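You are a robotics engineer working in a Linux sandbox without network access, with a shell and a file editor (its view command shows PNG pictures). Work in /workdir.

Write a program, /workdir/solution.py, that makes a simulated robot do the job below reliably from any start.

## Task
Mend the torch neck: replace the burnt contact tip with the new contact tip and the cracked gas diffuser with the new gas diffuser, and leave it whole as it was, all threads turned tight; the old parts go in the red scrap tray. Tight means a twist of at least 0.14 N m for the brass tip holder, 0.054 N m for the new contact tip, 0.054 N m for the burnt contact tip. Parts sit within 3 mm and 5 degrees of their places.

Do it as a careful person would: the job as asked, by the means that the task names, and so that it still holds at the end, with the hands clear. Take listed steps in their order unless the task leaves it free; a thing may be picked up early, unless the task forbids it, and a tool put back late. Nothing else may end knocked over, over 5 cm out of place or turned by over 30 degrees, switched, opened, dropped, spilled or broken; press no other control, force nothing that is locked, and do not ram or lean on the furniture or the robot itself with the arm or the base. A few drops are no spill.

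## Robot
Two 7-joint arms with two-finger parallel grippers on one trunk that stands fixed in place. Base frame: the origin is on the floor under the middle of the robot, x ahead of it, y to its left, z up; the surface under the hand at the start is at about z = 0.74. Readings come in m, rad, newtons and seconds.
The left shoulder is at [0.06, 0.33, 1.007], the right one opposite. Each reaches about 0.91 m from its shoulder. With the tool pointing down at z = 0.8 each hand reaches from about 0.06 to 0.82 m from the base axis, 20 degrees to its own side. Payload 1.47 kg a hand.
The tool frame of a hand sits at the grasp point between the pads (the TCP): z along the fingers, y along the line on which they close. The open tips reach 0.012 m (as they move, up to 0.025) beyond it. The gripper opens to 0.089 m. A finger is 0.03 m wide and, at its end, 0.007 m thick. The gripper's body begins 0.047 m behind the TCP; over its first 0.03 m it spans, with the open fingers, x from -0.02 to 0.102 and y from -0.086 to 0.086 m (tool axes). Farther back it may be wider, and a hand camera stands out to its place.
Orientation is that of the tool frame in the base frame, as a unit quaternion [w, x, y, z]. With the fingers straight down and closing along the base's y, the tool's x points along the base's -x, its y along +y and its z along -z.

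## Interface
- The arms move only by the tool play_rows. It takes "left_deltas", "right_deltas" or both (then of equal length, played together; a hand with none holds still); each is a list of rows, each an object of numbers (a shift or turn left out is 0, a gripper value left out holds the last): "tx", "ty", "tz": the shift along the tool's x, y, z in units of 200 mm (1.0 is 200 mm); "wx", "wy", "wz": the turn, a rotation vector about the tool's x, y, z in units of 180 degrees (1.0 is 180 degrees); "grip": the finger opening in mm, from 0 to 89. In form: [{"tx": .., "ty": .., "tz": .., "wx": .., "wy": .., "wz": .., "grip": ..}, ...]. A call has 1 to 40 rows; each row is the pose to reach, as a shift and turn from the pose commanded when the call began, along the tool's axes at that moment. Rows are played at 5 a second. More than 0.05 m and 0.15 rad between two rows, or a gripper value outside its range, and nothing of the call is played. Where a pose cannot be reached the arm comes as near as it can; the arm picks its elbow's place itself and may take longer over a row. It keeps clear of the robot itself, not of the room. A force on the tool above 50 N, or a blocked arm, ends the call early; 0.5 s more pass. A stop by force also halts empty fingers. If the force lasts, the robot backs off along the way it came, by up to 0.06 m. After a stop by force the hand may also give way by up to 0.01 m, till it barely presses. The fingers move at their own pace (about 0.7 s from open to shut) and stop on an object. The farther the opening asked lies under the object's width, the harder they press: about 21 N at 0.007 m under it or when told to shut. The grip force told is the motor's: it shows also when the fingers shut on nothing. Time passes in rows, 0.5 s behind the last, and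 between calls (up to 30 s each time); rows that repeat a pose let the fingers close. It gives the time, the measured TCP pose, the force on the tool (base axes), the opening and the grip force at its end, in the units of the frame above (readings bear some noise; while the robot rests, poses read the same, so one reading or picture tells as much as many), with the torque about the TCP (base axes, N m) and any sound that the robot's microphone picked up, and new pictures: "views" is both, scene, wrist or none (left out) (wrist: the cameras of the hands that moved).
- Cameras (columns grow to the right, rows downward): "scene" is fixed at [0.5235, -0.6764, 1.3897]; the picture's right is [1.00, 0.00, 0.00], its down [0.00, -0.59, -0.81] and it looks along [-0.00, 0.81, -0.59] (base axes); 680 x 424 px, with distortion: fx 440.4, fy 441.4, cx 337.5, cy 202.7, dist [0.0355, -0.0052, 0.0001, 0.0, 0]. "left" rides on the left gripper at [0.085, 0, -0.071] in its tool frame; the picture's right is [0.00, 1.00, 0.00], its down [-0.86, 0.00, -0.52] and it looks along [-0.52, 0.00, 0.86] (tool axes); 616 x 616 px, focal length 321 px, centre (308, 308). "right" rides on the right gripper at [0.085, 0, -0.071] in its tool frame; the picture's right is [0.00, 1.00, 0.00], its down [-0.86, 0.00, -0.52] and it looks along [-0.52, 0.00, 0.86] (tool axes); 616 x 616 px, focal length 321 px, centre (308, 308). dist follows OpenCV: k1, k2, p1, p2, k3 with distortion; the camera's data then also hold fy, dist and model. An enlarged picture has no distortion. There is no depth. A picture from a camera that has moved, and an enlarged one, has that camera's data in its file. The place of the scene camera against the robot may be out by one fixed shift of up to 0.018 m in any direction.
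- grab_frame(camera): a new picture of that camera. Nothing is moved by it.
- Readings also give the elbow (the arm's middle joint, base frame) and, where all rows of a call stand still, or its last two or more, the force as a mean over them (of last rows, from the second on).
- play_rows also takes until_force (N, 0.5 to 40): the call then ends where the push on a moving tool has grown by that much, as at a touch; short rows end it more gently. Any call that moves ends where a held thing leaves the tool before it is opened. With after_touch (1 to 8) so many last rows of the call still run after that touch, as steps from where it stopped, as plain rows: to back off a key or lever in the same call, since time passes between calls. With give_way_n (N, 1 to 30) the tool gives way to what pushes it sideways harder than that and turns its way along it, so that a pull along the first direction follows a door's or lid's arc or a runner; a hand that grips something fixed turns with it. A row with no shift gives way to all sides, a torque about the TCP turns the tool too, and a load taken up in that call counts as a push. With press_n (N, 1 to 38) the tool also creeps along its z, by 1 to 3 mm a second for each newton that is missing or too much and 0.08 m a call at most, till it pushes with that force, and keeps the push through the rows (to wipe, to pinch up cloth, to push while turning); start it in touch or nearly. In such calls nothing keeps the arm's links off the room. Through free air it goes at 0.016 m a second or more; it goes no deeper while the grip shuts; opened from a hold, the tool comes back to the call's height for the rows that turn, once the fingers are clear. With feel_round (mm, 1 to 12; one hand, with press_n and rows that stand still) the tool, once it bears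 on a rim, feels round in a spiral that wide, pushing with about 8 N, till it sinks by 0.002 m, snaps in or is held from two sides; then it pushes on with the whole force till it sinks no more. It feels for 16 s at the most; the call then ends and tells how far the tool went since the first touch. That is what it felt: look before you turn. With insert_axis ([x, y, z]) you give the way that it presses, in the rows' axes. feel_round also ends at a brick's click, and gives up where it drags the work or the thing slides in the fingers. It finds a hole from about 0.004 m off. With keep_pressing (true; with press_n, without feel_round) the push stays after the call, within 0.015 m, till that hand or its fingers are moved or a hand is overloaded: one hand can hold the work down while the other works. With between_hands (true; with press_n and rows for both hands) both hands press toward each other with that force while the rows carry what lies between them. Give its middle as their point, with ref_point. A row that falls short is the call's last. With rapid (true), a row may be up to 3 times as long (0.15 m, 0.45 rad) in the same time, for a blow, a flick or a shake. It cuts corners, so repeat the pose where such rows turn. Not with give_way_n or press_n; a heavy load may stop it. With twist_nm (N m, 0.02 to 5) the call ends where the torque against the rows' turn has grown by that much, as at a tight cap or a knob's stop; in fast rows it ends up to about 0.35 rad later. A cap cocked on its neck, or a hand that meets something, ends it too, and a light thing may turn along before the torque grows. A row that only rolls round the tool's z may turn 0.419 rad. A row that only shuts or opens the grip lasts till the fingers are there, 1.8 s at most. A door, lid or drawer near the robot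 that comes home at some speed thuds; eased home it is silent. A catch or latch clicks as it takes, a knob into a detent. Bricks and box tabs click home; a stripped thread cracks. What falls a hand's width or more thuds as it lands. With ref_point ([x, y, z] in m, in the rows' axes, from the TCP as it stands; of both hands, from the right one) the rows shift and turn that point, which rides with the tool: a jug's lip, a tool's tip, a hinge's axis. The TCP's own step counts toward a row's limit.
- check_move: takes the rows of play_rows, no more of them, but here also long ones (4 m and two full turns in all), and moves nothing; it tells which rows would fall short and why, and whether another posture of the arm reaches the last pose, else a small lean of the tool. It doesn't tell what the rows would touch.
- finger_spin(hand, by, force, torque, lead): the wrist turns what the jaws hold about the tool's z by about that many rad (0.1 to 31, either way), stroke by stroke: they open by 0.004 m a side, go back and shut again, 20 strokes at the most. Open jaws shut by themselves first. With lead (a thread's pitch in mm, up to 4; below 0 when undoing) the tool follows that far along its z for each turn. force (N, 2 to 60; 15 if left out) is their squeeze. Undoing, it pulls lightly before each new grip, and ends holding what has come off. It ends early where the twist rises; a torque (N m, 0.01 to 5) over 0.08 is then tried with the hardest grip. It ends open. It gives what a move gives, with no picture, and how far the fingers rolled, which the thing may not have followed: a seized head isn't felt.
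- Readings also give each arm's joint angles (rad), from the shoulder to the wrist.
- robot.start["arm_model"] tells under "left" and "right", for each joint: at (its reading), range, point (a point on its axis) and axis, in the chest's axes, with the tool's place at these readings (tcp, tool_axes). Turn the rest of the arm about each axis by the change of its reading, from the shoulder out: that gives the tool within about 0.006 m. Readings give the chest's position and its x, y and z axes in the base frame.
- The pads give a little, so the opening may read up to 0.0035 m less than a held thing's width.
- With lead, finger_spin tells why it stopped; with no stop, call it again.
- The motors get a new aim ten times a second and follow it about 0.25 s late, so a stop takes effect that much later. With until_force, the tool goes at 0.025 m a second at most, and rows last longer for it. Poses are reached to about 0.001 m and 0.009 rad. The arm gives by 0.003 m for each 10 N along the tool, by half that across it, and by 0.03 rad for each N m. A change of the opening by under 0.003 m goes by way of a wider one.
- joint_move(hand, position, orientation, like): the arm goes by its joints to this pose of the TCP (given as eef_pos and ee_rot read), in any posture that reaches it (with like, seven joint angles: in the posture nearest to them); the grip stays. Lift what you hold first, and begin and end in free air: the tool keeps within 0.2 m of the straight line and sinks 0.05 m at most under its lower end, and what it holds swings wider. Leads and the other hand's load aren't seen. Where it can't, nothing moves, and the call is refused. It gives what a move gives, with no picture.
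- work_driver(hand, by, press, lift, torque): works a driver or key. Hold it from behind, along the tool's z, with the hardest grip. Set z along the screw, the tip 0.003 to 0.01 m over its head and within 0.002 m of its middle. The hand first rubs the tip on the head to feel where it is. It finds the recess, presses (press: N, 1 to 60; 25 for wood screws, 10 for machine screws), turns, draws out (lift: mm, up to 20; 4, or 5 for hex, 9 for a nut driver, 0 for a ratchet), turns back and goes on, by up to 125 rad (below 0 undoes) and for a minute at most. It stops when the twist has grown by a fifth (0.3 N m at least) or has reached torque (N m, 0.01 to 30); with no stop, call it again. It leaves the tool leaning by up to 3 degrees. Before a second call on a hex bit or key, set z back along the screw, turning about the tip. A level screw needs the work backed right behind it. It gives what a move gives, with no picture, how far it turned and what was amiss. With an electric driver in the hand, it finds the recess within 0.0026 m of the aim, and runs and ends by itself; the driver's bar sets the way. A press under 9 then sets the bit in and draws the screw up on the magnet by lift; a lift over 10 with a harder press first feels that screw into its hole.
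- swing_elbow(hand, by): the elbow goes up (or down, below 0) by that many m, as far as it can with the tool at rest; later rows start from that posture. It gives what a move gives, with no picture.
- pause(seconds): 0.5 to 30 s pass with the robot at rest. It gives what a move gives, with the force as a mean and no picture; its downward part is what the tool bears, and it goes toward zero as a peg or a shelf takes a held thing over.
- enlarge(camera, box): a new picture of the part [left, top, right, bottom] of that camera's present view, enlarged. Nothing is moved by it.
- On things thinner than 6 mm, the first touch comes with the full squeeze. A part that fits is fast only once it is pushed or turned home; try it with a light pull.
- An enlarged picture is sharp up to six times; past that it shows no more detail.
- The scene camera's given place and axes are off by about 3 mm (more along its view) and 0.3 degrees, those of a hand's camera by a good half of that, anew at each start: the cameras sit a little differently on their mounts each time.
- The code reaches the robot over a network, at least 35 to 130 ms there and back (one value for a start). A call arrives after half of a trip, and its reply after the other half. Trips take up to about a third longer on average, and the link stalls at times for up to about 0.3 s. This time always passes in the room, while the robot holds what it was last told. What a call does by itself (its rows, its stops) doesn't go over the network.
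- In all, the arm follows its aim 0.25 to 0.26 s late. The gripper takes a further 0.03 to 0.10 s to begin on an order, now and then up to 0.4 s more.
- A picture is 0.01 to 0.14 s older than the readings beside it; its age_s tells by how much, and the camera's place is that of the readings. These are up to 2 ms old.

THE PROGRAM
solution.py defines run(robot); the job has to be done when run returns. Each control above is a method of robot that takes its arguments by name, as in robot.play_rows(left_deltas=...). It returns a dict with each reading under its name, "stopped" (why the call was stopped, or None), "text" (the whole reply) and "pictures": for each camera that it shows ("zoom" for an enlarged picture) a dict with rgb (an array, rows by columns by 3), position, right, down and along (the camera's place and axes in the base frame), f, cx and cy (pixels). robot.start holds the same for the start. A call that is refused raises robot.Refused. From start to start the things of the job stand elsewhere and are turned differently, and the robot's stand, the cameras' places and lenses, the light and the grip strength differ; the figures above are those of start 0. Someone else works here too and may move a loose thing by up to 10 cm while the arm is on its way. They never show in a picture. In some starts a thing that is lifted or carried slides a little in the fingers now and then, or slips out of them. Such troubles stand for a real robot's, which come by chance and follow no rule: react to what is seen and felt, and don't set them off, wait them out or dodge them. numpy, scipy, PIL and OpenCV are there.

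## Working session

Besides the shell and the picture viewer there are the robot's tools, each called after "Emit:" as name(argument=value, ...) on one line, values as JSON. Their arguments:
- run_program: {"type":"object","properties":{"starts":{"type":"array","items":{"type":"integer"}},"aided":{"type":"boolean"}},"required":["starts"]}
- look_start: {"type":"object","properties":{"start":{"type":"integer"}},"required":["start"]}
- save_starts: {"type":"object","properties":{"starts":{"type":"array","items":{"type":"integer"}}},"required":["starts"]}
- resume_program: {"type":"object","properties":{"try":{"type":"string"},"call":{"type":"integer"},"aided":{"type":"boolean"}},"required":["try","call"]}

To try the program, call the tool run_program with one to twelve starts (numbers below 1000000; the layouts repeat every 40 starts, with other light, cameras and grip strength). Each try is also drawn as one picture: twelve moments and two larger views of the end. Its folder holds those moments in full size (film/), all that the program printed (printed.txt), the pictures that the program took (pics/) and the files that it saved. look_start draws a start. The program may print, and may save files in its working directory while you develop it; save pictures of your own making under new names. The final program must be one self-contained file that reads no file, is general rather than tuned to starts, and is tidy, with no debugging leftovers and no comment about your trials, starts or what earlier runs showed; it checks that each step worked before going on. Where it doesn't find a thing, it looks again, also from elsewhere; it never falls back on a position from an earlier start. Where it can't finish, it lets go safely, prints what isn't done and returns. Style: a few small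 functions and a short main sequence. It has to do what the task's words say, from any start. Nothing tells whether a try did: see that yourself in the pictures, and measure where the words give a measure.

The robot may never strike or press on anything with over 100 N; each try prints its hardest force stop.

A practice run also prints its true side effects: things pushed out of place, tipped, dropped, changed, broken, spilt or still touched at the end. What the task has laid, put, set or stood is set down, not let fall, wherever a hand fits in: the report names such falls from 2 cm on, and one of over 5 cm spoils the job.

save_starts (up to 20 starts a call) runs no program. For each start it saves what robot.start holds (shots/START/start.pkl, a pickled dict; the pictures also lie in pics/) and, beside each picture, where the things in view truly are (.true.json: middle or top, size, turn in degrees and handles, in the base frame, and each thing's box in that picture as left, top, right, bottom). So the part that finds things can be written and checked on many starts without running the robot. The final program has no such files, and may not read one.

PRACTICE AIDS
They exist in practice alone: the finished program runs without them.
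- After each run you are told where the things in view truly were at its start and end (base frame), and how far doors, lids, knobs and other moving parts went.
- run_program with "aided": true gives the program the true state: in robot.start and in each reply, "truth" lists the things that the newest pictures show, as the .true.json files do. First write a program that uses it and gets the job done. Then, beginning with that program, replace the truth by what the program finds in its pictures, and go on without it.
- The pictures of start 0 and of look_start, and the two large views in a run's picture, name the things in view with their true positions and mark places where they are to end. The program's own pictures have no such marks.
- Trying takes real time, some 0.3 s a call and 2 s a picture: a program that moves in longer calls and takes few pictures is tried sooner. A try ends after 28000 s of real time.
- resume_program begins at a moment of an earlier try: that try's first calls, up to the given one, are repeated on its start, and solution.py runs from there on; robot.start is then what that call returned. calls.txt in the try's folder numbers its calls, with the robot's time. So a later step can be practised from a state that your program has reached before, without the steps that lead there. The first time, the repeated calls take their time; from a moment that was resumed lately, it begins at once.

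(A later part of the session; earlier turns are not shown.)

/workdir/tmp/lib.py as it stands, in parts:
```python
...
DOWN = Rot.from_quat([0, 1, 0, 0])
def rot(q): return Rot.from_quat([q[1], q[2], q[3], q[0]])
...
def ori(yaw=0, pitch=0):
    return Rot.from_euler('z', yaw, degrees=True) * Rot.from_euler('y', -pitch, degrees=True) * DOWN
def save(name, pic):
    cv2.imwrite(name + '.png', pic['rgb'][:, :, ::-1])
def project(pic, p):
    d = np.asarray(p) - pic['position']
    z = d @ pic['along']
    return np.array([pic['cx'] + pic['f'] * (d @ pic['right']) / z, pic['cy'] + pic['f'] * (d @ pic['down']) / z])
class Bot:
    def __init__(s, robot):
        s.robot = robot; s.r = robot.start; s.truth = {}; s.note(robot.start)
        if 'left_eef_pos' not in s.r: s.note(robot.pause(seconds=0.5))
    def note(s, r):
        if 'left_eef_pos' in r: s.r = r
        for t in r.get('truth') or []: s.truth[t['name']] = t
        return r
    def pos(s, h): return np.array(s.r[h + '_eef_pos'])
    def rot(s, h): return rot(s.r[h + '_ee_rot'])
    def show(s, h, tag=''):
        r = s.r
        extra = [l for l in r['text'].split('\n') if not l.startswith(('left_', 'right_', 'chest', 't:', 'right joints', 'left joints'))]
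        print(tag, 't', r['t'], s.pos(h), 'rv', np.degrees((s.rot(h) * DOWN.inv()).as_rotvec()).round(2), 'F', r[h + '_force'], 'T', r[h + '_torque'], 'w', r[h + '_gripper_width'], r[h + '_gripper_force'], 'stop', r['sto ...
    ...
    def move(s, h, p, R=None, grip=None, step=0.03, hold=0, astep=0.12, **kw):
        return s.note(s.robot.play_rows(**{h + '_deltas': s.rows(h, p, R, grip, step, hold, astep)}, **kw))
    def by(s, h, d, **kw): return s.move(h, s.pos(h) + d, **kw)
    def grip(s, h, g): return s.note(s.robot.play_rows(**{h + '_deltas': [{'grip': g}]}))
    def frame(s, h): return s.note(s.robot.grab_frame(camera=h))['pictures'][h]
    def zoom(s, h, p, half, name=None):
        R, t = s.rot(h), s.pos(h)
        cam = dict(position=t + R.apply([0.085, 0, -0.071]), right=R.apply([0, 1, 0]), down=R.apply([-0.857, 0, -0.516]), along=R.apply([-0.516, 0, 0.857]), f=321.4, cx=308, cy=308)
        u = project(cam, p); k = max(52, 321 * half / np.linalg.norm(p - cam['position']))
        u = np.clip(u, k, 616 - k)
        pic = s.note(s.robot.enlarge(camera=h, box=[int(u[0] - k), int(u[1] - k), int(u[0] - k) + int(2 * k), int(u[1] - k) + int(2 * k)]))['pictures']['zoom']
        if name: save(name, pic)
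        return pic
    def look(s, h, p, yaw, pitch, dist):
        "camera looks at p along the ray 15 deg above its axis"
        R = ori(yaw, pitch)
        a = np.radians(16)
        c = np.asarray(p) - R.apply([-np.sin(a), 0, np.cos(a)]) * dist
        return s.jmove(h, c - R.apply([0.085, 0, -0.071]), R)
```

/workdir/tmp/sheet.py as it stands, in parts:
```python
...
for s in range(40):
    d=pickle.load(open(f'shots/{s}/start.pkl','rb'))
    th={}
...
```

View /workdir/tmp/a.png

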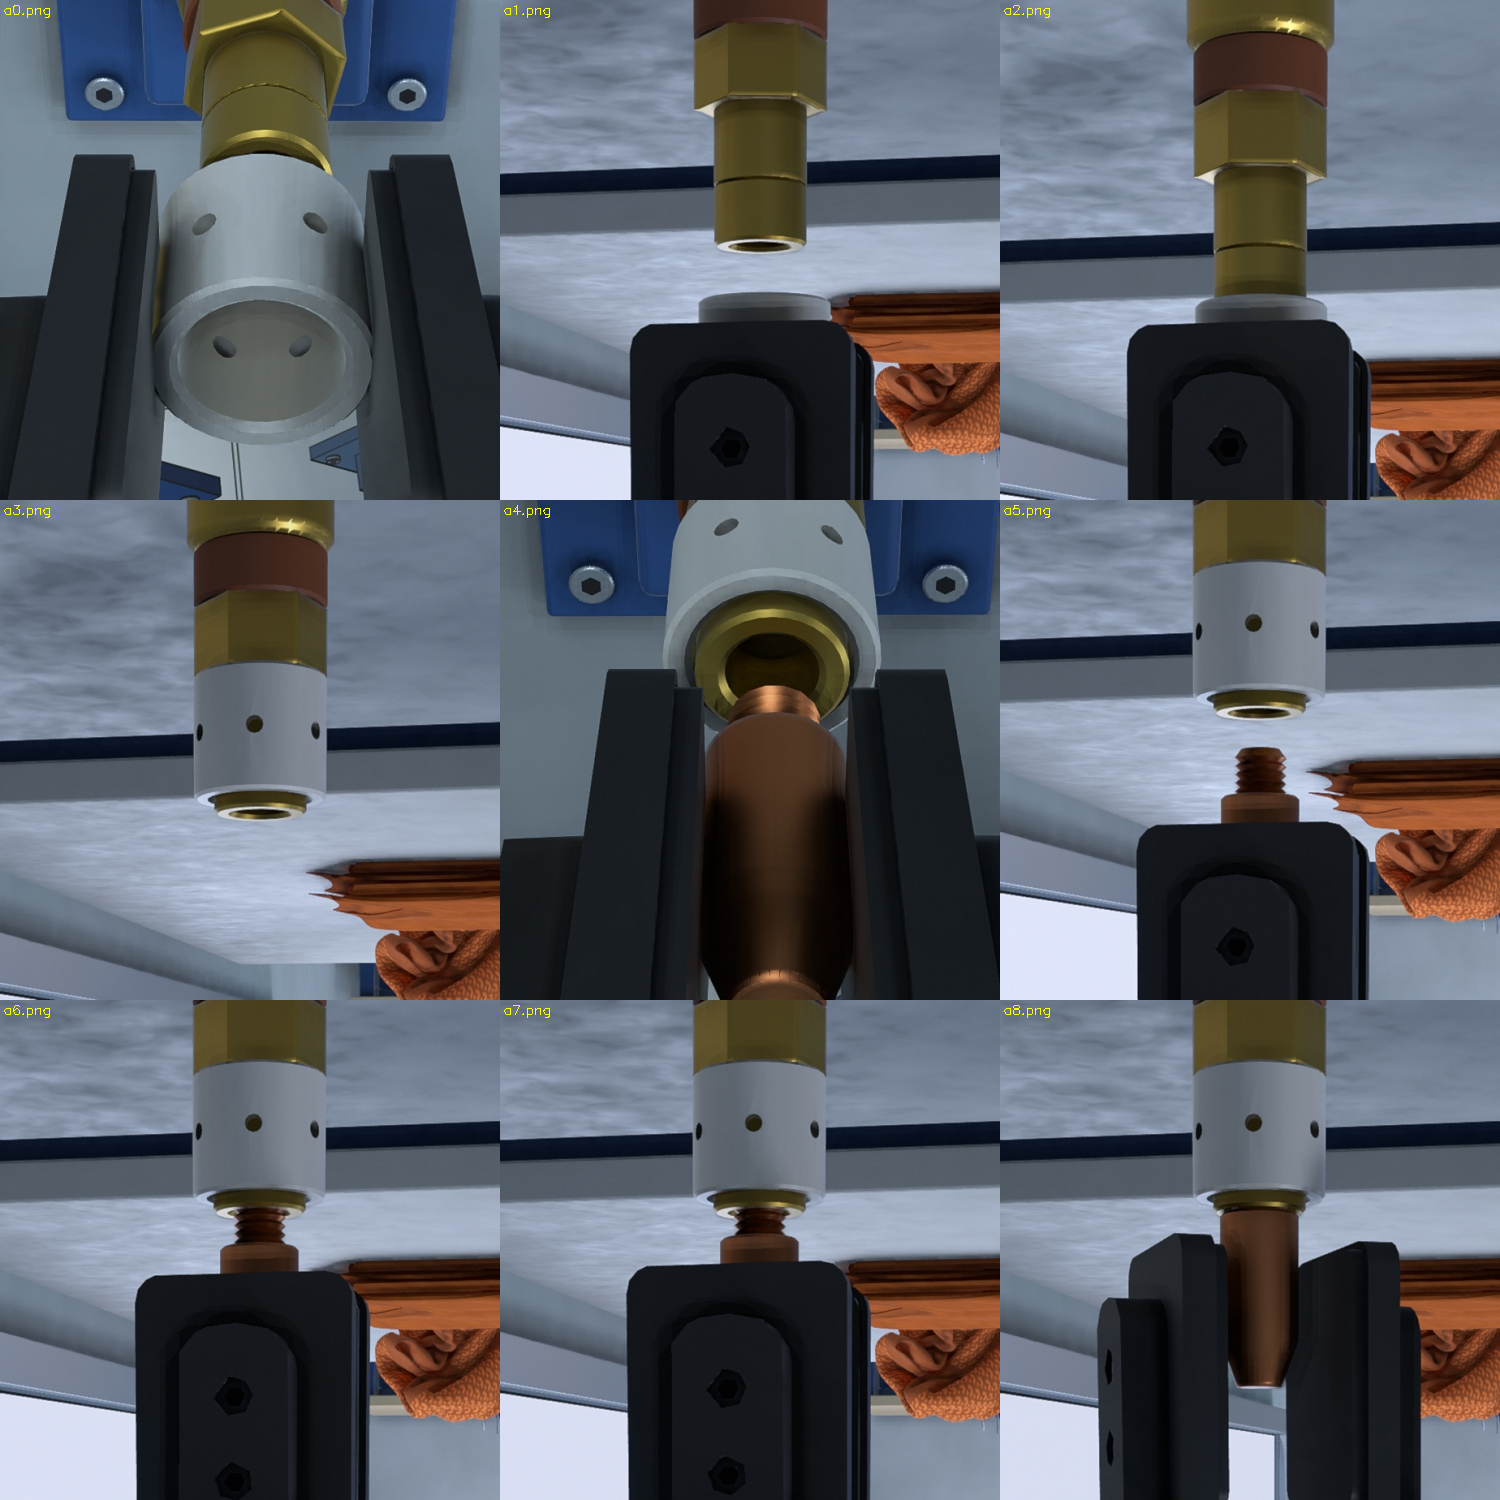

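```bash
cd /workdir; cat > tmp/cams.py <<'E'
import pickle, json, numpy as np, cv2
from lib import *
for s in range(40):
    d=pickle.load(open(f'shots/{s}/start.pkl','rb'))
    o=[]
    for h in ('left','right'):
        p=d['pictures'][h]; R=rot(d[h+'_ee_rot']); t=np.array(d[h+'_eef_pos'])
        o.append((R.inv().apply(p['position']-t).round(4).tolist(), R.inv().apply(p['along']).round(3).tolist(), p['f'], p['cx'], p['rgb'].shape[0], p.get('dist')))
    print(s, o[0], o[1][0], o[1][2], d['left_eef_pos'], d['right_eef_pos'], d['chest position'][2], d['arm_model']['left']['point'][0])
for k in (0,20):
    ims=[cv2.resize(pickle.load(open(f'shots/{s}/start.pkl','rb'))['pictures']['right' if s%2 else 'left']['rgb'],(400,400),interpolation=cv2.INTER_AREA) for s in range(k,k+20)]
    for i,im in enumerate(ims): cv2.putText(im,str(k+i),(5,25),0,1,(255,255,0),2)
    cv2.imwrite(f'tmp/hs{k}.png',np.vstack([np.hstack(ims[r*5:r*5+5]) for r in range(4)])[:,:,::-1])
E
PYTHONPATH=tmp python3 tmp/cams.py
```

```text
Traceback (most recent call last):
  File "/workdir/tmp/cams.py", line 1, in <module>
    import pickle, json, numpy as np, cv2
ModuleNotFoundError: No module named 'cv2'
```

View /workdir/tmp/hs0.png

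```text
The path /workdir/tmp/hs0.png does not exist. Please provide a valid path.
```

View /workdir/tmp/hs20.png

```text
The path /workdir/tmp/hs20.png does not exist. Please provide a valid path.
```

```bash
cd /workdir; echo $PYTHONPATH; python3 tmp/cams.py
```

```text
0 ([0.0858, -0.0005, -0.0714], [-0.516, -0.0, 0.857], 321.4, 308.0, 616, None) [0.085, -0.0002, -0.0699] 321.4 [0.3991, 0.2347, 1.1019] [0.3667, -0.1377, 1.1759] 1.0071 [0.06, 0.33, 0.0]
1 ([0.0845, -0.0008, -0.0718], [-0.517, 0.0, 0.856], 321.4, 308.0, 616, None) [0.0848, 0.0, -0.0695] 321.4 [0.3439, 0.1871, 1.2001] [0.384, -0.076, 1.1841] 1.007 [0.06, 0.33, 0.0]
2 ([0.0842, 0.0, -0.0718], [-0.517, 0.001, 0.856], 321.4, 308.0, 616, None) [0.0849, -0.0001, -0.0699] 321.4 [0.3839, 0.0781, 1.1984] [0.3104, -0.2391, 1.1524] 1.0068 [0.06, 0.33, 0.0]
3 ([0.0858, -0.0009, -0.0716], [-0.518, 0.001, 0.855], 321.4, 308.0, 616, None) [0.085, -0.0006, -0.0696] 321.4 [0.3814, 0.0882, 1.1152] [0.3729, -0.274, 1.1016] 1.0071 [0.06, 0.33, 0.0]
4 ([0.0849, 0.0011, -0.0714], [-0.517, 0.0, 0.856], 321.4, 308.0, 616, None) [0.0852, 0.0001, -0.0694] 321.4 [0.3803, 0.0938, 1.1801] [0.3389, -0.1959, 1.2052] 1.007 [0.06, 0.33, 0.0]
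5 ([0.0852, -0.0013, -0.0718], [-0.517, 0.001, 0.856], 321.4, 308.0, 616, None) [0.085, -0.0001, -0.0696] 321.4 [0.3687, 0.1321, 1.1797] [0.3651, -0.1419, 1.1734] 1.007 [0.06, 0.33, 0.0]
6 ([0.0854, -0.0015, -0.0718], [-0.516, 0.001, 0.856], 321.4, 308.0, 616, None) [0.0848, 0.0001, -0.0696] 321.4 [0.3859, 0.0673, 1.1534] [0.3413, -0.1918, 1.131] 1.007 [0.06, 0.33, 0.0]
7 ([0.0851, 0.0011, -0.0719], [-0.517, -0.0, 0.856], 321.4, 308.0, 616, None) [0.0855, 0.0, -0.0694] 321.4 [0.3872, 0.2534, 1.1349] [0.3832, -0.081, 1.1776] 1.007 [0.06, 0.33, 0.0]
8 ([0.0857, 0.0011, -0.0716], [-0.517, 0.001, 0.856], 321.4, 308.0, 616, None) [0.0853, -0.0001, -0.0697] 321.4 [0.38, 0.0947, 1.1734] [0.3145, -0.2337, 1.1601] 1.007 [0.06, 0.33, 0.0]
9 ([0.0847, -0.0006, -0.0719], [-0.517, 0.0, 0.856], 321.4, 308.0, 616, None) [0.0848, 0.0001, -0.0693] 321.4 [0.3611, 0.1515, 1.1822] [0.3524, -0.17, 1.2007] 1.0069 [0.06, 0.33, 0.0]
10 ([0.0852, -0.0013, -0.0718], [-0.517, -0.001, 0.856], 321.4, 308.0, 616, None) [0.0848, -0.0002, -0.0697] 321.4 [0.3309, 0.2097, 1.1372] [0.376, -0.1086, 1.1892] 1.0069 [0.06, 0.33, 0.0]
11 ([0.0862, -0.0002, -0.0717], [-0.517, 0.001, 0.856], 321.4, 308.0, 616, None) [0.0849, -0.0001, -0.0698] 321.4 [0.49, 0.0897, 1.1117] [0.4148, -0.2776, 1.105] 1.0071 [0.06, 0.33, 0.0]
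12 ([0.086, -0.0009, -0.0719], [-0.516, 0.0, 0.856], 321.4, 308.0, 616, None) [0.0851, -0.0001, -0.0696] 321.4 [0.3712, 0.125, 1.0995] [0.3652, -0.2843, 1.1323] 1.007 [0.06, 0.33, 0.0]
13 ([0.0854, -0.0012, -0.0716], [-0.519, 0.0, 0.855], 321.4, 308.0, 616, None) [0.085, 0.0001, -0.0693] 321.4 [0.3721, 0.1218, 1.14] [0.3346, -0.2033, 1.1653] 1.0071 [0.06, 0.33, 0.0]
14 ([0.0859, -0.0008, -0.0717], [-0.517, 0.002, 0.856], 321.4, 308.0, 616, None) [0.085, -0.0002, -0.0692] 321.4 [0.3537, 0.1681, 1.1934] [0.3614, -0.1507, 1.1848] 1.0071 [0.06, 0.33, 0.0]
15 ([0.0859, -0.0008, -0.0716], [-0.517, 0.001, 0.856], 321.4, 308.0, 616, None) [0.085, -0.0005, -0.0694] 321.4 [0.3396, 0.1949, 1.1569] [0.383, -0.0812, 1.136] 1.0069 [0.06, 0.33, 0.0]
16 ([0.0859, -0.0004, -0.0719], [-0.517, -0.001, 0.856], 321.4, 308.0, 616, None) [0.085, -0.0002, -0.069] 321.4 [0.3555, 0.1635, 1.1021] [0.3729, -0.1195, 1.11] 1.007 [0.06, 0.33, 0.0]
17 ([0.0845, -0.0005, -0.0715], [-0.517, -0.0, 0.856], 321.4, 308.0, 616, None) [0.0848, 0.0005, -0.0697] 321.4 [0.3644, 0.1435, 1.1608] [0.3428, -0.1891, 1.132] 1.0069 [0.06, 0.33, 0.0]
18 ([0.0857, -0.0008, -0.0715], [-0.517, 0.002, 0.856], 321.4, 308.0, 616, None) [0.0848, -0.0001, -0.0699] 321.4 [0.3217, 0.2236, 1.1788] [0.3732, -0.1183, 1.123] 1.0073 [0.06, 0.33, 0.0]
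19 ([0.0863, 0.0, -0.0718], [-0.517, 0.001, 0.856], 321.4, 308.0, 616, None) [0.0852, -0.0003, -0.0694] 321.4 [0.3646, 0.1427, 1.1891] [0.34, -0.1944, 1.1846] 1.007 [0.06, 0.33, 0.0]
20 ([0.0848, -0.001, -0.0712], [-0.516, 0.001, 0.857], 321.4, 308.0, 616, None) [0.085, 0.0001, -0.0699] 321.4 [0.3302, 0.2104, 1.1528] [0.3663, -0.1394, 1.1246] 1.0069 [0.06, 0.33, 0.0]
21 ([0.0856, 0.0009, -0.0721], [-0.518, -0.001, 0.856], 321.4, 308.0, 616, None) [0.0851, -0.0003, -0.0697] 321.4 [0.3542, 0.1675, 1.1898] [0.3542, -0.1667, 1.2007] 1.0069 [0.06, 0.33, 0.0]
22 ([0.0842, -0.0008, -0.0718], [-0.517, 0.002, 0.856], 321.4, 308.0, 616, None) [0.0848, -0.0002, -0.0692] 321.4 [0.3848, 0.2569, 1.1112] [0.3773, -0.1052, 1.1792] 1.007 [0.06, 0.33, 0.0]
23 ([0.0861, 0.0001, -0.0716], [-0.516, 0.001, 0.857], 321.4, 308.0, 616, None) [0.0862, -0.0001, -0.0686] 321.4 [0.3677, 0.135, 1.1773] [0.3701, -0.1279, 1.1717] 1.0071 [0.06, 0.33, 0.0]
24 ([0.0853, 0.0011, -0.0718], [-0.516, 0.0, 0.856], 321.4, 308.0, 616, None) [0.0852, -0.0003, -0.0695] 321.4 [0.401, 0.2311, 1.0956] [0.3748, -0.1131, 1.1813] 1.0071 [0.06, 0.33, 0.0]
25 ([0.084, 0.0002, -0.0716], [-0.517, -0.001, 0.856], 321.4, 308.0, 616, None) [0.0849, 0.0002, -0.0697] 321.4 [0.3439, 0.1873, 1.1137] [0.372, -0.1222, 1.1655] 1.0071 [0.06, 0.33, 0.0]
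26 ([0.0851, 0.001, -0.072], [-0.517, 0.0, 0.856], 321.4, 308.0, 616, None) [0.0856, 0.0, -0.0695] 321.4 [0.3149, 0.2328, 1.1604] [0.3897, -0.0389, 1.1978] 1.0069 [0.06, 0.33, 0.0]
27 ([0.0848, 0.0008, -0.0717], [-0.517, -0.001, 0.856], 321.4, 308.0, 616, None) [0.0851, -0.0001, -0.0697] 321.4 [0.3857, 0.0672, 1.1284] [0.3384, -0.1967, 1.1869] 1.0071 [0.06, 0.33, 0.0]
28 ([0.0851, -0.001, -0.0713], [-0.517, 0.001, 0.856], 321.4, 308.0, 616, None) [0.0852, 0.0, -0.0697] 321.4 [0.3916, 0.247, 1.1925] [0.3677, -0.1352, 1.1161] 1.0071 [0.06, 0.33, 0.0]
29 ([0.0843, 0.0003, -0.0718], [-0.517, 0.001, 0.856], 321.4, 308.0, 616, None) [0.0851, -0.0002, -0.0694] 321.4 [0.4087, 0.2175, 1.1578] [0.3608, -0.1521, 1.1432] 1.007 [0.06, 0.33, 0.0]
30 ([0.0849, 0.0009, -0.0721], [-0.516, 0.002, 0.856], 321.4, 308.0, 616, None) [0.0852, 0.0003, -0.0695] 321.4 [0.3597, 0.1553, 1.1034] [0.3538, -0.1676, 1.1955] 1.0068 [0.06, 0.33, 0.0]
31 ([0.085, -0.0013, -0.0718], [-0.517, -0.0, 0.856], 321.4, 308.0, 616, None) [0.085, -0.0001, -0.0694] 321.4 [0.3796, 0.0966, 1.2003] [0.3294, -0.2116, 1.1643] 1.007 [0.06, 0.33, 0.0]
32 ([0.0861, 0.0005, -0.0721], [-0.517, -0.0, 0.856], 321.4, 308.0, 616, None) [0.0852, -0.0002, -0.0697] 321.4 [0.3798, 0.0958, 1.1394] [0.3325, -0.2063, 1.1569] 1.007 [0.06, 0.33, 0.0]
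33 ([0.0862, 0.0005, -0.0718], [-0.517, 0.001, 0.856], 321.4, 308.0, 616, None) [0.0851, -0.0002, -0.0698] 321.4 [0.3686, 0.132, 1.1109] [0.3313, -0.2086, 1.1829] 1.0071 [0.06, 0.33, 0.0]
34 ([0.0854, 0.0005, -0.0717], [-0.517, -0.001, 0.856], 321.4, 308.0, 616, None) [0.0853, 0.0, -0.0694] 321.4 [0.344, 0.187, 1.1451] [0.3812, -0.0895, 1.1819] 1.0069 [0.06, 0.33, 0.0]
35 ([0.086, 0.0004, -0.072], [-0.517, 0.0, 0.856], 321.4, 308.0, 616, None) [0.0853, -0.0, -0.0696] 321.4 [0.3589, 0.1565, 1.1413] [0.3594, -0.1553, 1.1901] 1.007 [0.06, 0.33, 0.0]
36 ([0.0853, -0.0014, -0.072], [-0.517, 0.001, 0.856], 321.4, 308.0, 616, None) [0.0848, 0.0, -0.0696] 321.4 [0.3627, 0.1474, 1.1999] [0.356, -0.1629, 1.137] 1.0069 [0.06, 0.33, 0.0]
37 ([0.0843, 0.001, -0.072], [-0.517, -0.0, 0.856], 321.4, 308.0, 616, None) [0.0851, 0.0001, -0.0699] 321.4 [0.4008, 0.2313, 1.1075] [0.485, -0.0964, 1.1118] 1.0071 [0.06, 0.33, 0.0]
38 ([0.085, 0.001, -0.0714], [-0.516, 0.001, 0.857], 321.4, 308.0, 616, None) [0.0854, -0.0003, -0.0696] 321.4 [0.3154, 0.2321, 1.1478] [0.4627, -0.0141, 1.1032] 1.0068 [0.06, 0.33, 0.0]
39 ([0.0856, -0.0016, -0.0721], [-0.518, 0.002, 0.855], 321.4, 308.0, 616, None) [0.0851, 0.0001, -0.0696] 321.4 [0.3559, 0.1638, 1.1496] [0.3494, -0.1766, 1.1973] 1.0069 [0.06, 0.33, 0.0]
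```

View /workdir/tmp/hs0.png

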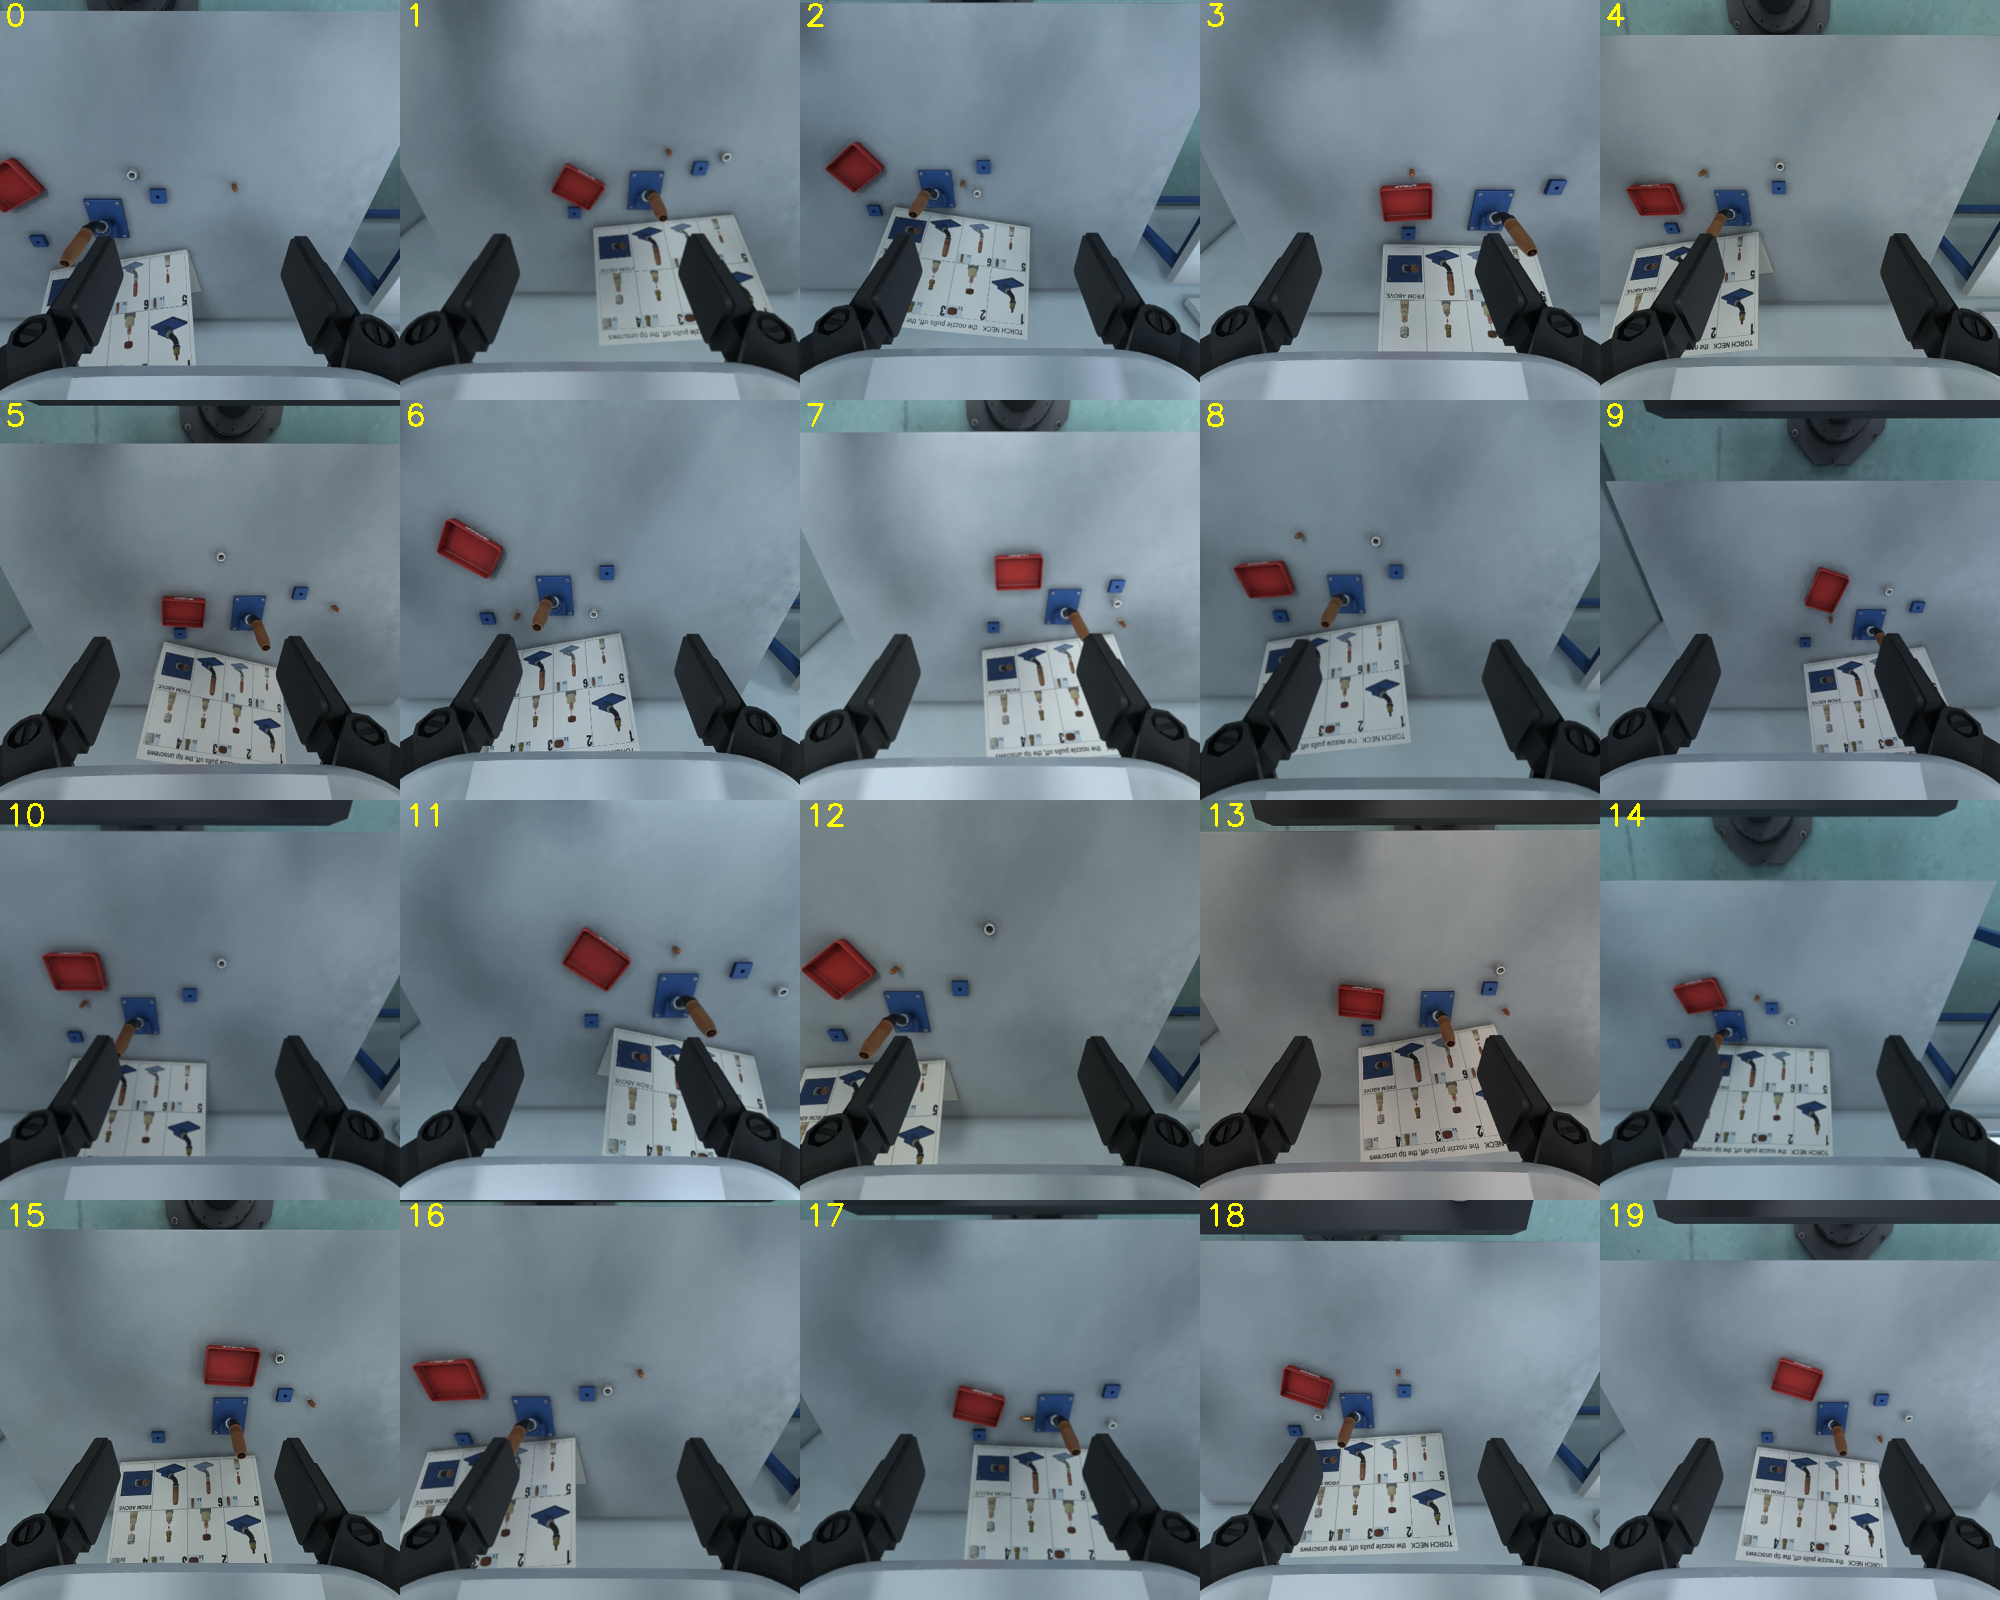

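View /workdir/tmp/hs20.png

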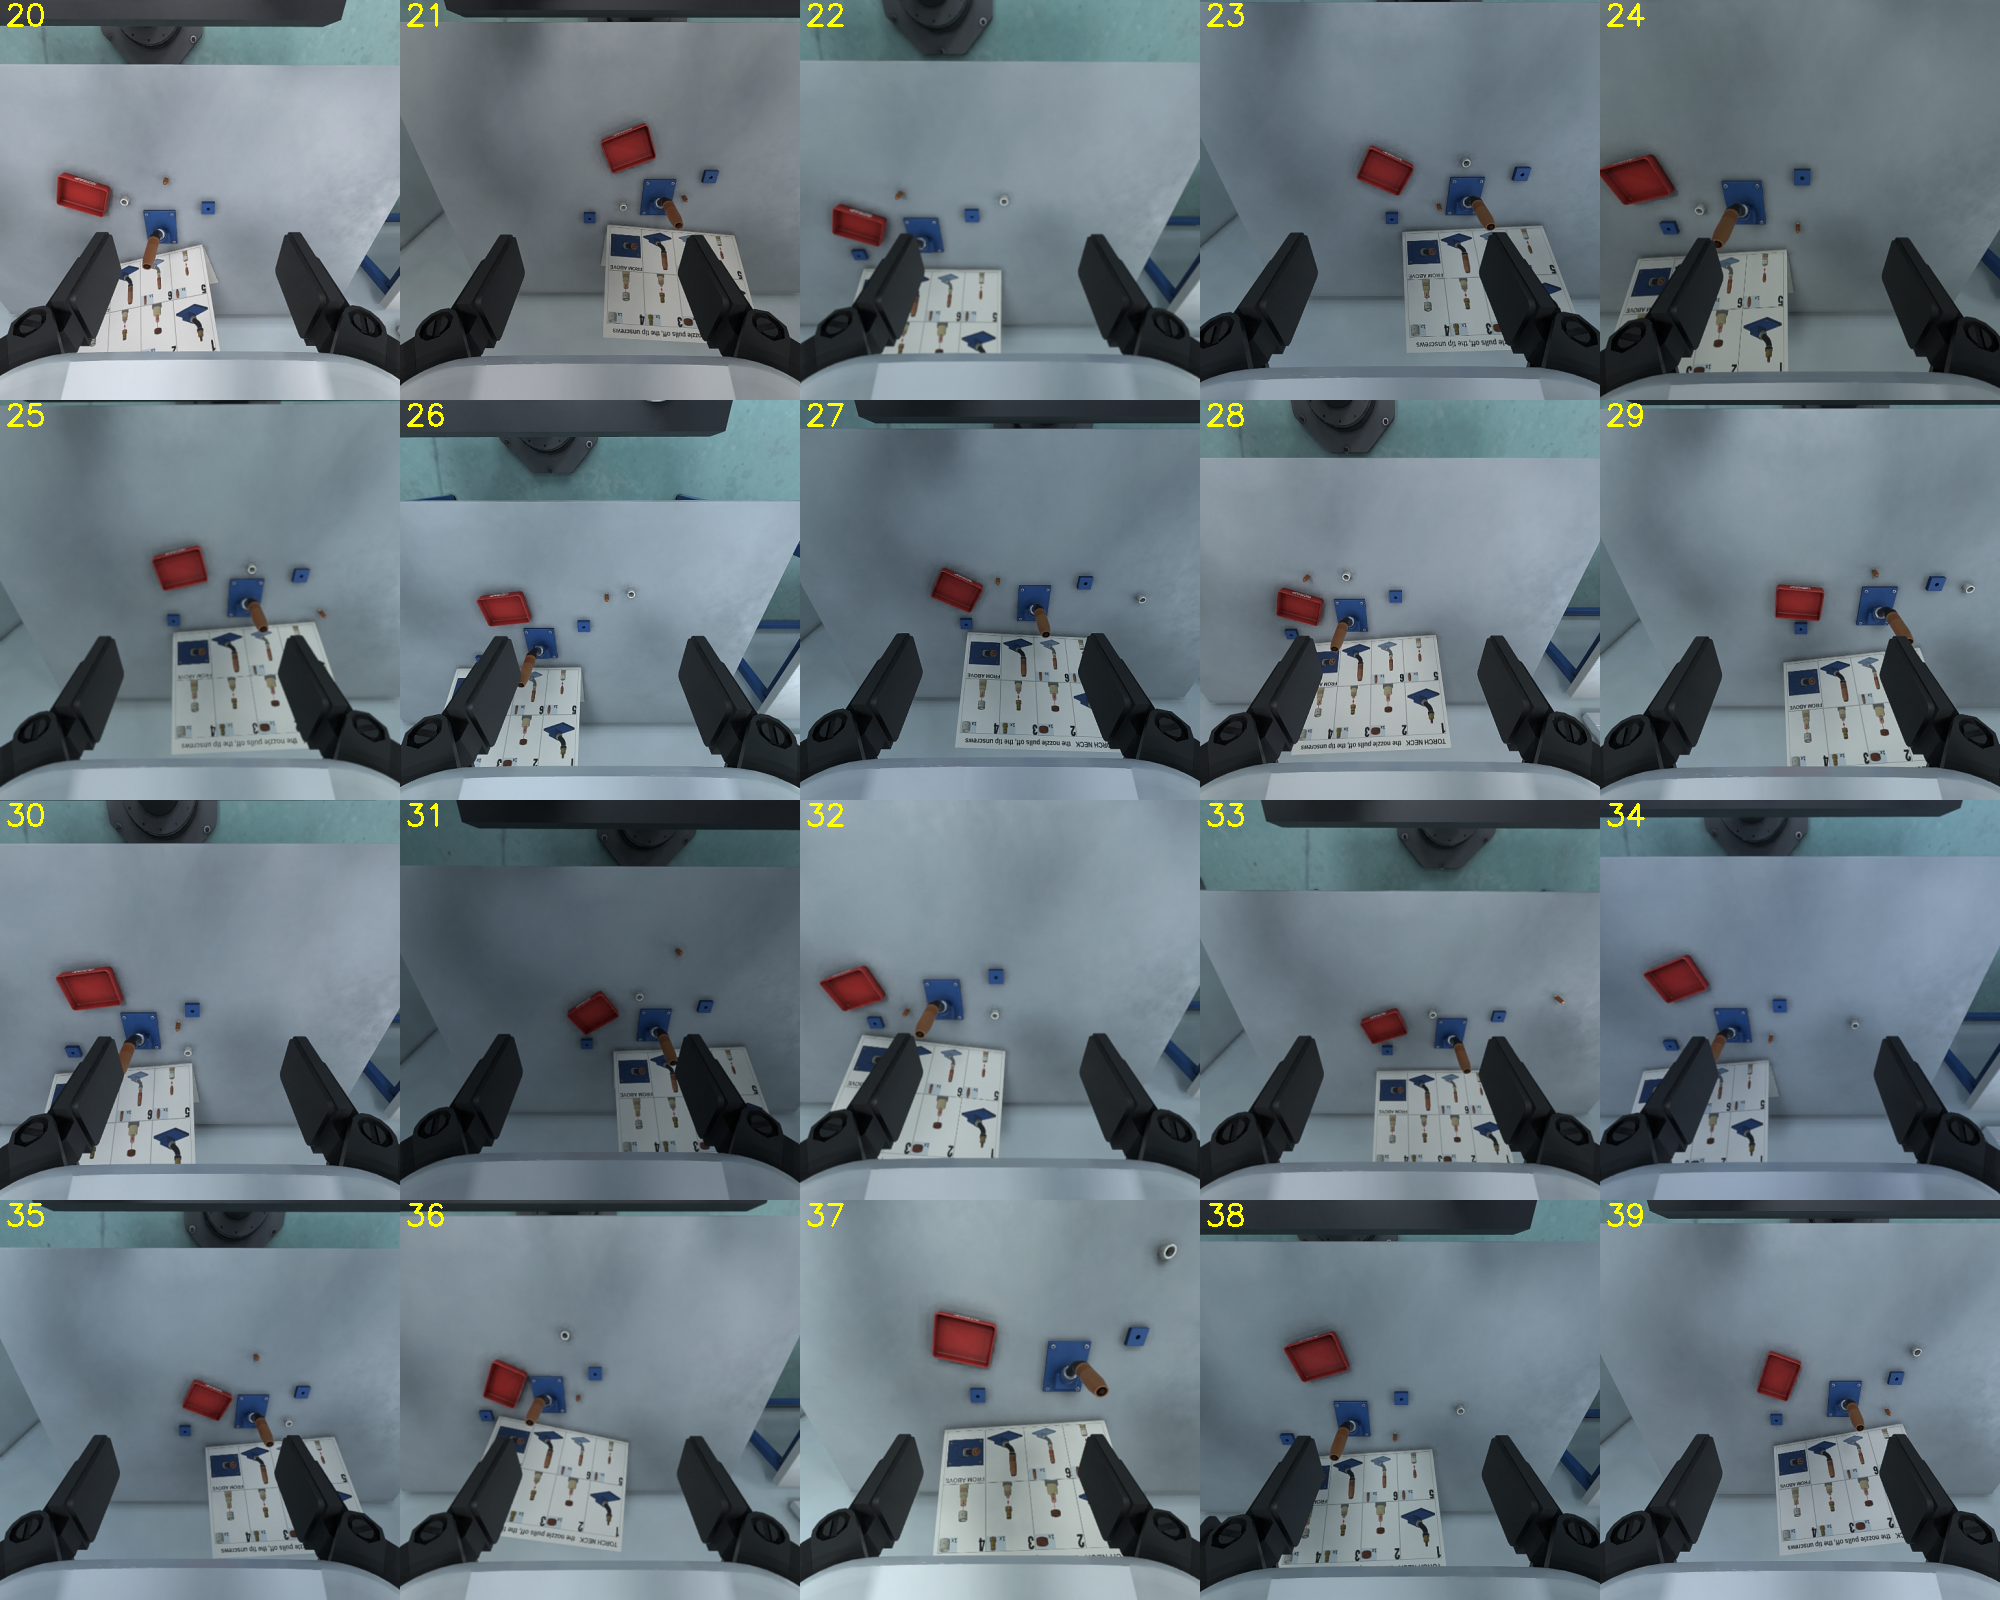

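```bash
cd /workdir; cat >> tmp/lib.py <<'E'
def keep(name, pic, **extra):
    import pickle
    d = dict(pic); d.update(extra); save(name, pic); d.pop('rgb')
    pickle.dump(d, open(name + '.pkl', 'wb'))
E
cat > tmp/e8.py <<'E'
def run(robot):
    b = Bot(robot)
    T = np.array([0.595, 0, 0])
    def tr(*ns):
        for n in ns: print('   ', b.truth.get(n))
    def goto(h, p, R, **kw):
        b.move(h, p, R, **kw); b.move(h, p, R)
    b.grip('left', 40)
    b.move('left', T + [0, 0, 0.98])
    for i in range(3):
        robot.pause(seconds=30); b.frame('right'); tr('new contact tip', 'brass tip holder')
    b.move('right', b.pos('right') + [0.0, -0.17, 0.05])
    N = np.array([0.449, -0.08, 0])
    b.move('left', N + [0, 0, 0.98], DOWN, grip=45)
    goto('left', N + [0, 0, 0.85], DOWN)
    keep('n0', b.zoom('left', N + [0, 0, 0.80], 0.04))
    goto('left', N + [0, 0, 0.797], DOWN, step=0.015)
    b.grip('left', 0); b.show('left', 'grip')
    b.move('left', N + [0, 0, 0.99], DOWN)
    goto('left', T + [0, 0, 0.99], DOWN); b.show('left')
    keep('n1', b.zoom('left', b.pos('left') + [0, 0, -0.01], 0.055))
    b.move('left', T + [0, 0, 0.925], DOWN, step=0.003, until_force=3); b.show('left', 'put')
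    for i in range(16):
        b.by('left', [0, 0, -0.002]); b.show('left', 'push')
        if b.r['left_force'][2] > 14: break
    b.frame('right'); tr('copper nozzle')
    b.note(robot.play_rows(left_deltas=[{}] * 20, press_n=18)); b.show('left', 'press')
    b.frame('right'); tr('copper nozzle')
    b.grip('left', 45)
    b.move('left', T + [0, 0, 0.97], DOWN, step=0.015)
    keep('n2', b.zoom('left', T + [0, 0, 0.88], 0.05)); tr('copper nozzle')
    # gripper outline
    G = np.array([0.45, 0.12, 1.0])
    b.move('left', G, DOWN)
    b.look('right', G + [0, 0, 0.08], 90, 74, 0.42); b.show('right')
    keep('g0', b.zoom('right', G + [0, 0, 0.09], 0.17), tcp=b.pos('left'), q=b.r['left_ee_rot'])
    b.move('left', G, ori(-90), grip=40)
    for g in (45, 30, 12):
        b.grip('left', g)
        keep('g%d' % g, b.zoom('right', G + [0, 0, 0.09], 0.17), tcp=b.pos('left'), q=b.r['left_ee_rot'])
    for t in b.truth.values(): print(t)
E
cat tmp/lib.py tmp/e8.py > solution.py; tail -3 runs/010_start0/calls.txt
```

```text
135 428.0 s grab_frame
136 440.1 s finger_spin
137 440.2 s grab_frame
```

Emit:
resume_program(try="010_start0", call=137, aided=true)

```text
start 0: the program ran to its end; ended at 582 s after 53 calls; force stops 0; side effects: none; picture: runs/011_start0/film.png
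truly, at the start (base frame, m): new gas diffuser middle [0.503, 0.086, 0.749], turned 62.0 degrees; new contact tip middle [0.532, 0.311, 0.756], turned -14.0 degrees; copper nozzle middle [0.595, 0.0, 0.879], turned -90.0 degrees; burnt contact tip middle [0.595, 0.0, 0.904], turned -90.0 degrees; neck scrap tray top [0.532, -0.197, 0.744], turned -63.0 degrees
truly, at the end (base frame, m): brown insulator middle [0.595, 0.0, 0.86], turned -90.0 degrees; brass tip holder middle [0.595, 0.0, 0.879], turned -102.0 degrees; new contact tip middle [0.595, 0.0, 0.904], turned -14.0 degrees; copper nozzle middle [0.595, 0.0, 0.878], turned -90.0 degrees; burnt contact tip middle [0.533, -0.177, 0.76], turned -76.0 degrees; cracked gas diffuser middle [0.542, -0.217, 0.753], turned -63.0 degrees; neck scrap tray top [0.532, -0.197, 0.744], turned -63.0 degrees; red scrap tray middle [0.532, -0.197, 0.752], turned -63.0 degrees
p None []
push t 559.8 [0.5953 0.0003 0.9013] rv [-0.11  0.    0.  ] F [-0.7, 1.4, 4.9] T [0.07, 0.04, 0.01] w 0.0264 20.7 stop None []
push t 560.6 [0.5953 0.0003 0.9007] rv [-0.11  0.    0.  ] F [-1.6, 2.1, 7.2] T [0.09, 0.09, 0.0] w 0.0264 20.9 stop None []
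push t 561.4 [0.5957 0.0002 0.8999] rv [-0.23 -0.23  0.  ] F [-1.3, 0.0, 8.2] T [0.06, -0.03, -0.02] w 0.0264 20.5 stop None []
    {'name': 'copper nozzle', 'centre': [0.596, 0.0, 0.883], 'size': [0.026, 0.026, 0.081], 'yaw': -90.0, 'tilt': 1, 'foot_top_z': [0.842, 0.924]}
press t 566.0 [0.5968 0.0003 0.8823] rv [-0.23 -0.34 -0.11] F [-1.2, 3.1, 13.3] T [0.08, 0.07, -0.02] w 0.0264 21.0 stop None ['heard: snap']
    {'name': 'copper nozzle', 'centre': [0.595, 0.0, 0.878], 'size': [0.026, 0.026, 0.081], 'yaw': -90.0, 'tilt': 0, 'foot_top_z': [0.838, 0.919]}
    {'name': 'copper nozzle', 'centre': [0.595, 0.0, 0.878], 'size': [0.026, 0.026, 0.081], 'yaw': -90.0, 'tilt': 0, 'foot_top_z': [0.838, 0.919]}
 t 573.2 [ 0.4496 -0.2081  1.1424] rv [ 57.26 -57.4   76.13] F [0.4, 0.1, 0.3] T [0.02, 0.01, -0.02] w 0.0335 0.0 stop None []
{'name': 'brown insulator', 'centre': [0.595, 0.0, 0.86], 'size': [0.019, 0.019, 0.008], 'yaw': -90.0, 'tilt': 0, 'foot_top_z': [0.856, 0.864]}
{'name': 'new gas diffuser', 'centre': [0.595, 0.0, 0.883], 'size': [0.019, 0.019, 0.018], 'yaw': 55.0, 'tilt': 0, 'foot_top_z': [0.874, 0.892]}
{'name': 'brass tip holder', 'centre': [0.595, 0.0, 0.879], 'size': [0.017, 0.02, 0.03], 'yaw': -102.0, 'tilt': 0, 'foot_top_z': [0.864, 0.894]}
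{'name': 'new contact tip', 'centre': [0.595, 0.0, 0.904], 'size': [0.012, 0.012, 0.033], 'yaw': -14.0, 'tilt': 0, 'foot_top_z': [0.887, 0.92]}
{'name': 'copper nozzle', 'centre': [0.595, 0.0, 0.878], 'size': [0.026, 0.026, 0.081], 'yaw': -90.0, 'tilt': 0, 'foot_top_z': [0.838, 0.919]}
{'name': 'burnt contact tip', 'centre': [0.533, -0.177, 0.76], 'size': [0.012, 0.012, 0.033], 'yaw': -76.0, 'tilt': 0, 'foot_top_z': [0.744, 0.777]}
{'name': 'cracked gas diffuser', 'centre': [0.542, -0.217, 0.753], 'size': [0.019, 0.019, 0.018], 'yaw': -63.0, 'tilt': 0, 'foot_top_z': [0.744, 0.762]}
{'name': 'neck scrap tray', 'top': [0.532, -0.197, 0.744], 'size': [0.114, 0.084], 'yaw': -63.0}
{'name': 'red scrap tray', 'centre': [0.532, -0.197, 0.752], 'size': [0.12, 0.09, 0.025], 'yaw': -63.0, 'tilt': 0, 'foot_top_z': [0.74, 0.765]}
{'name': 'leaflet', 'centre': [0.869, 0.013, 0.873], 'size': [0.42, 0.193, 0.265], 'yaw': -78.0, 'tilt': 0, 'foot_top_z': [0.74, 1.005]}
```

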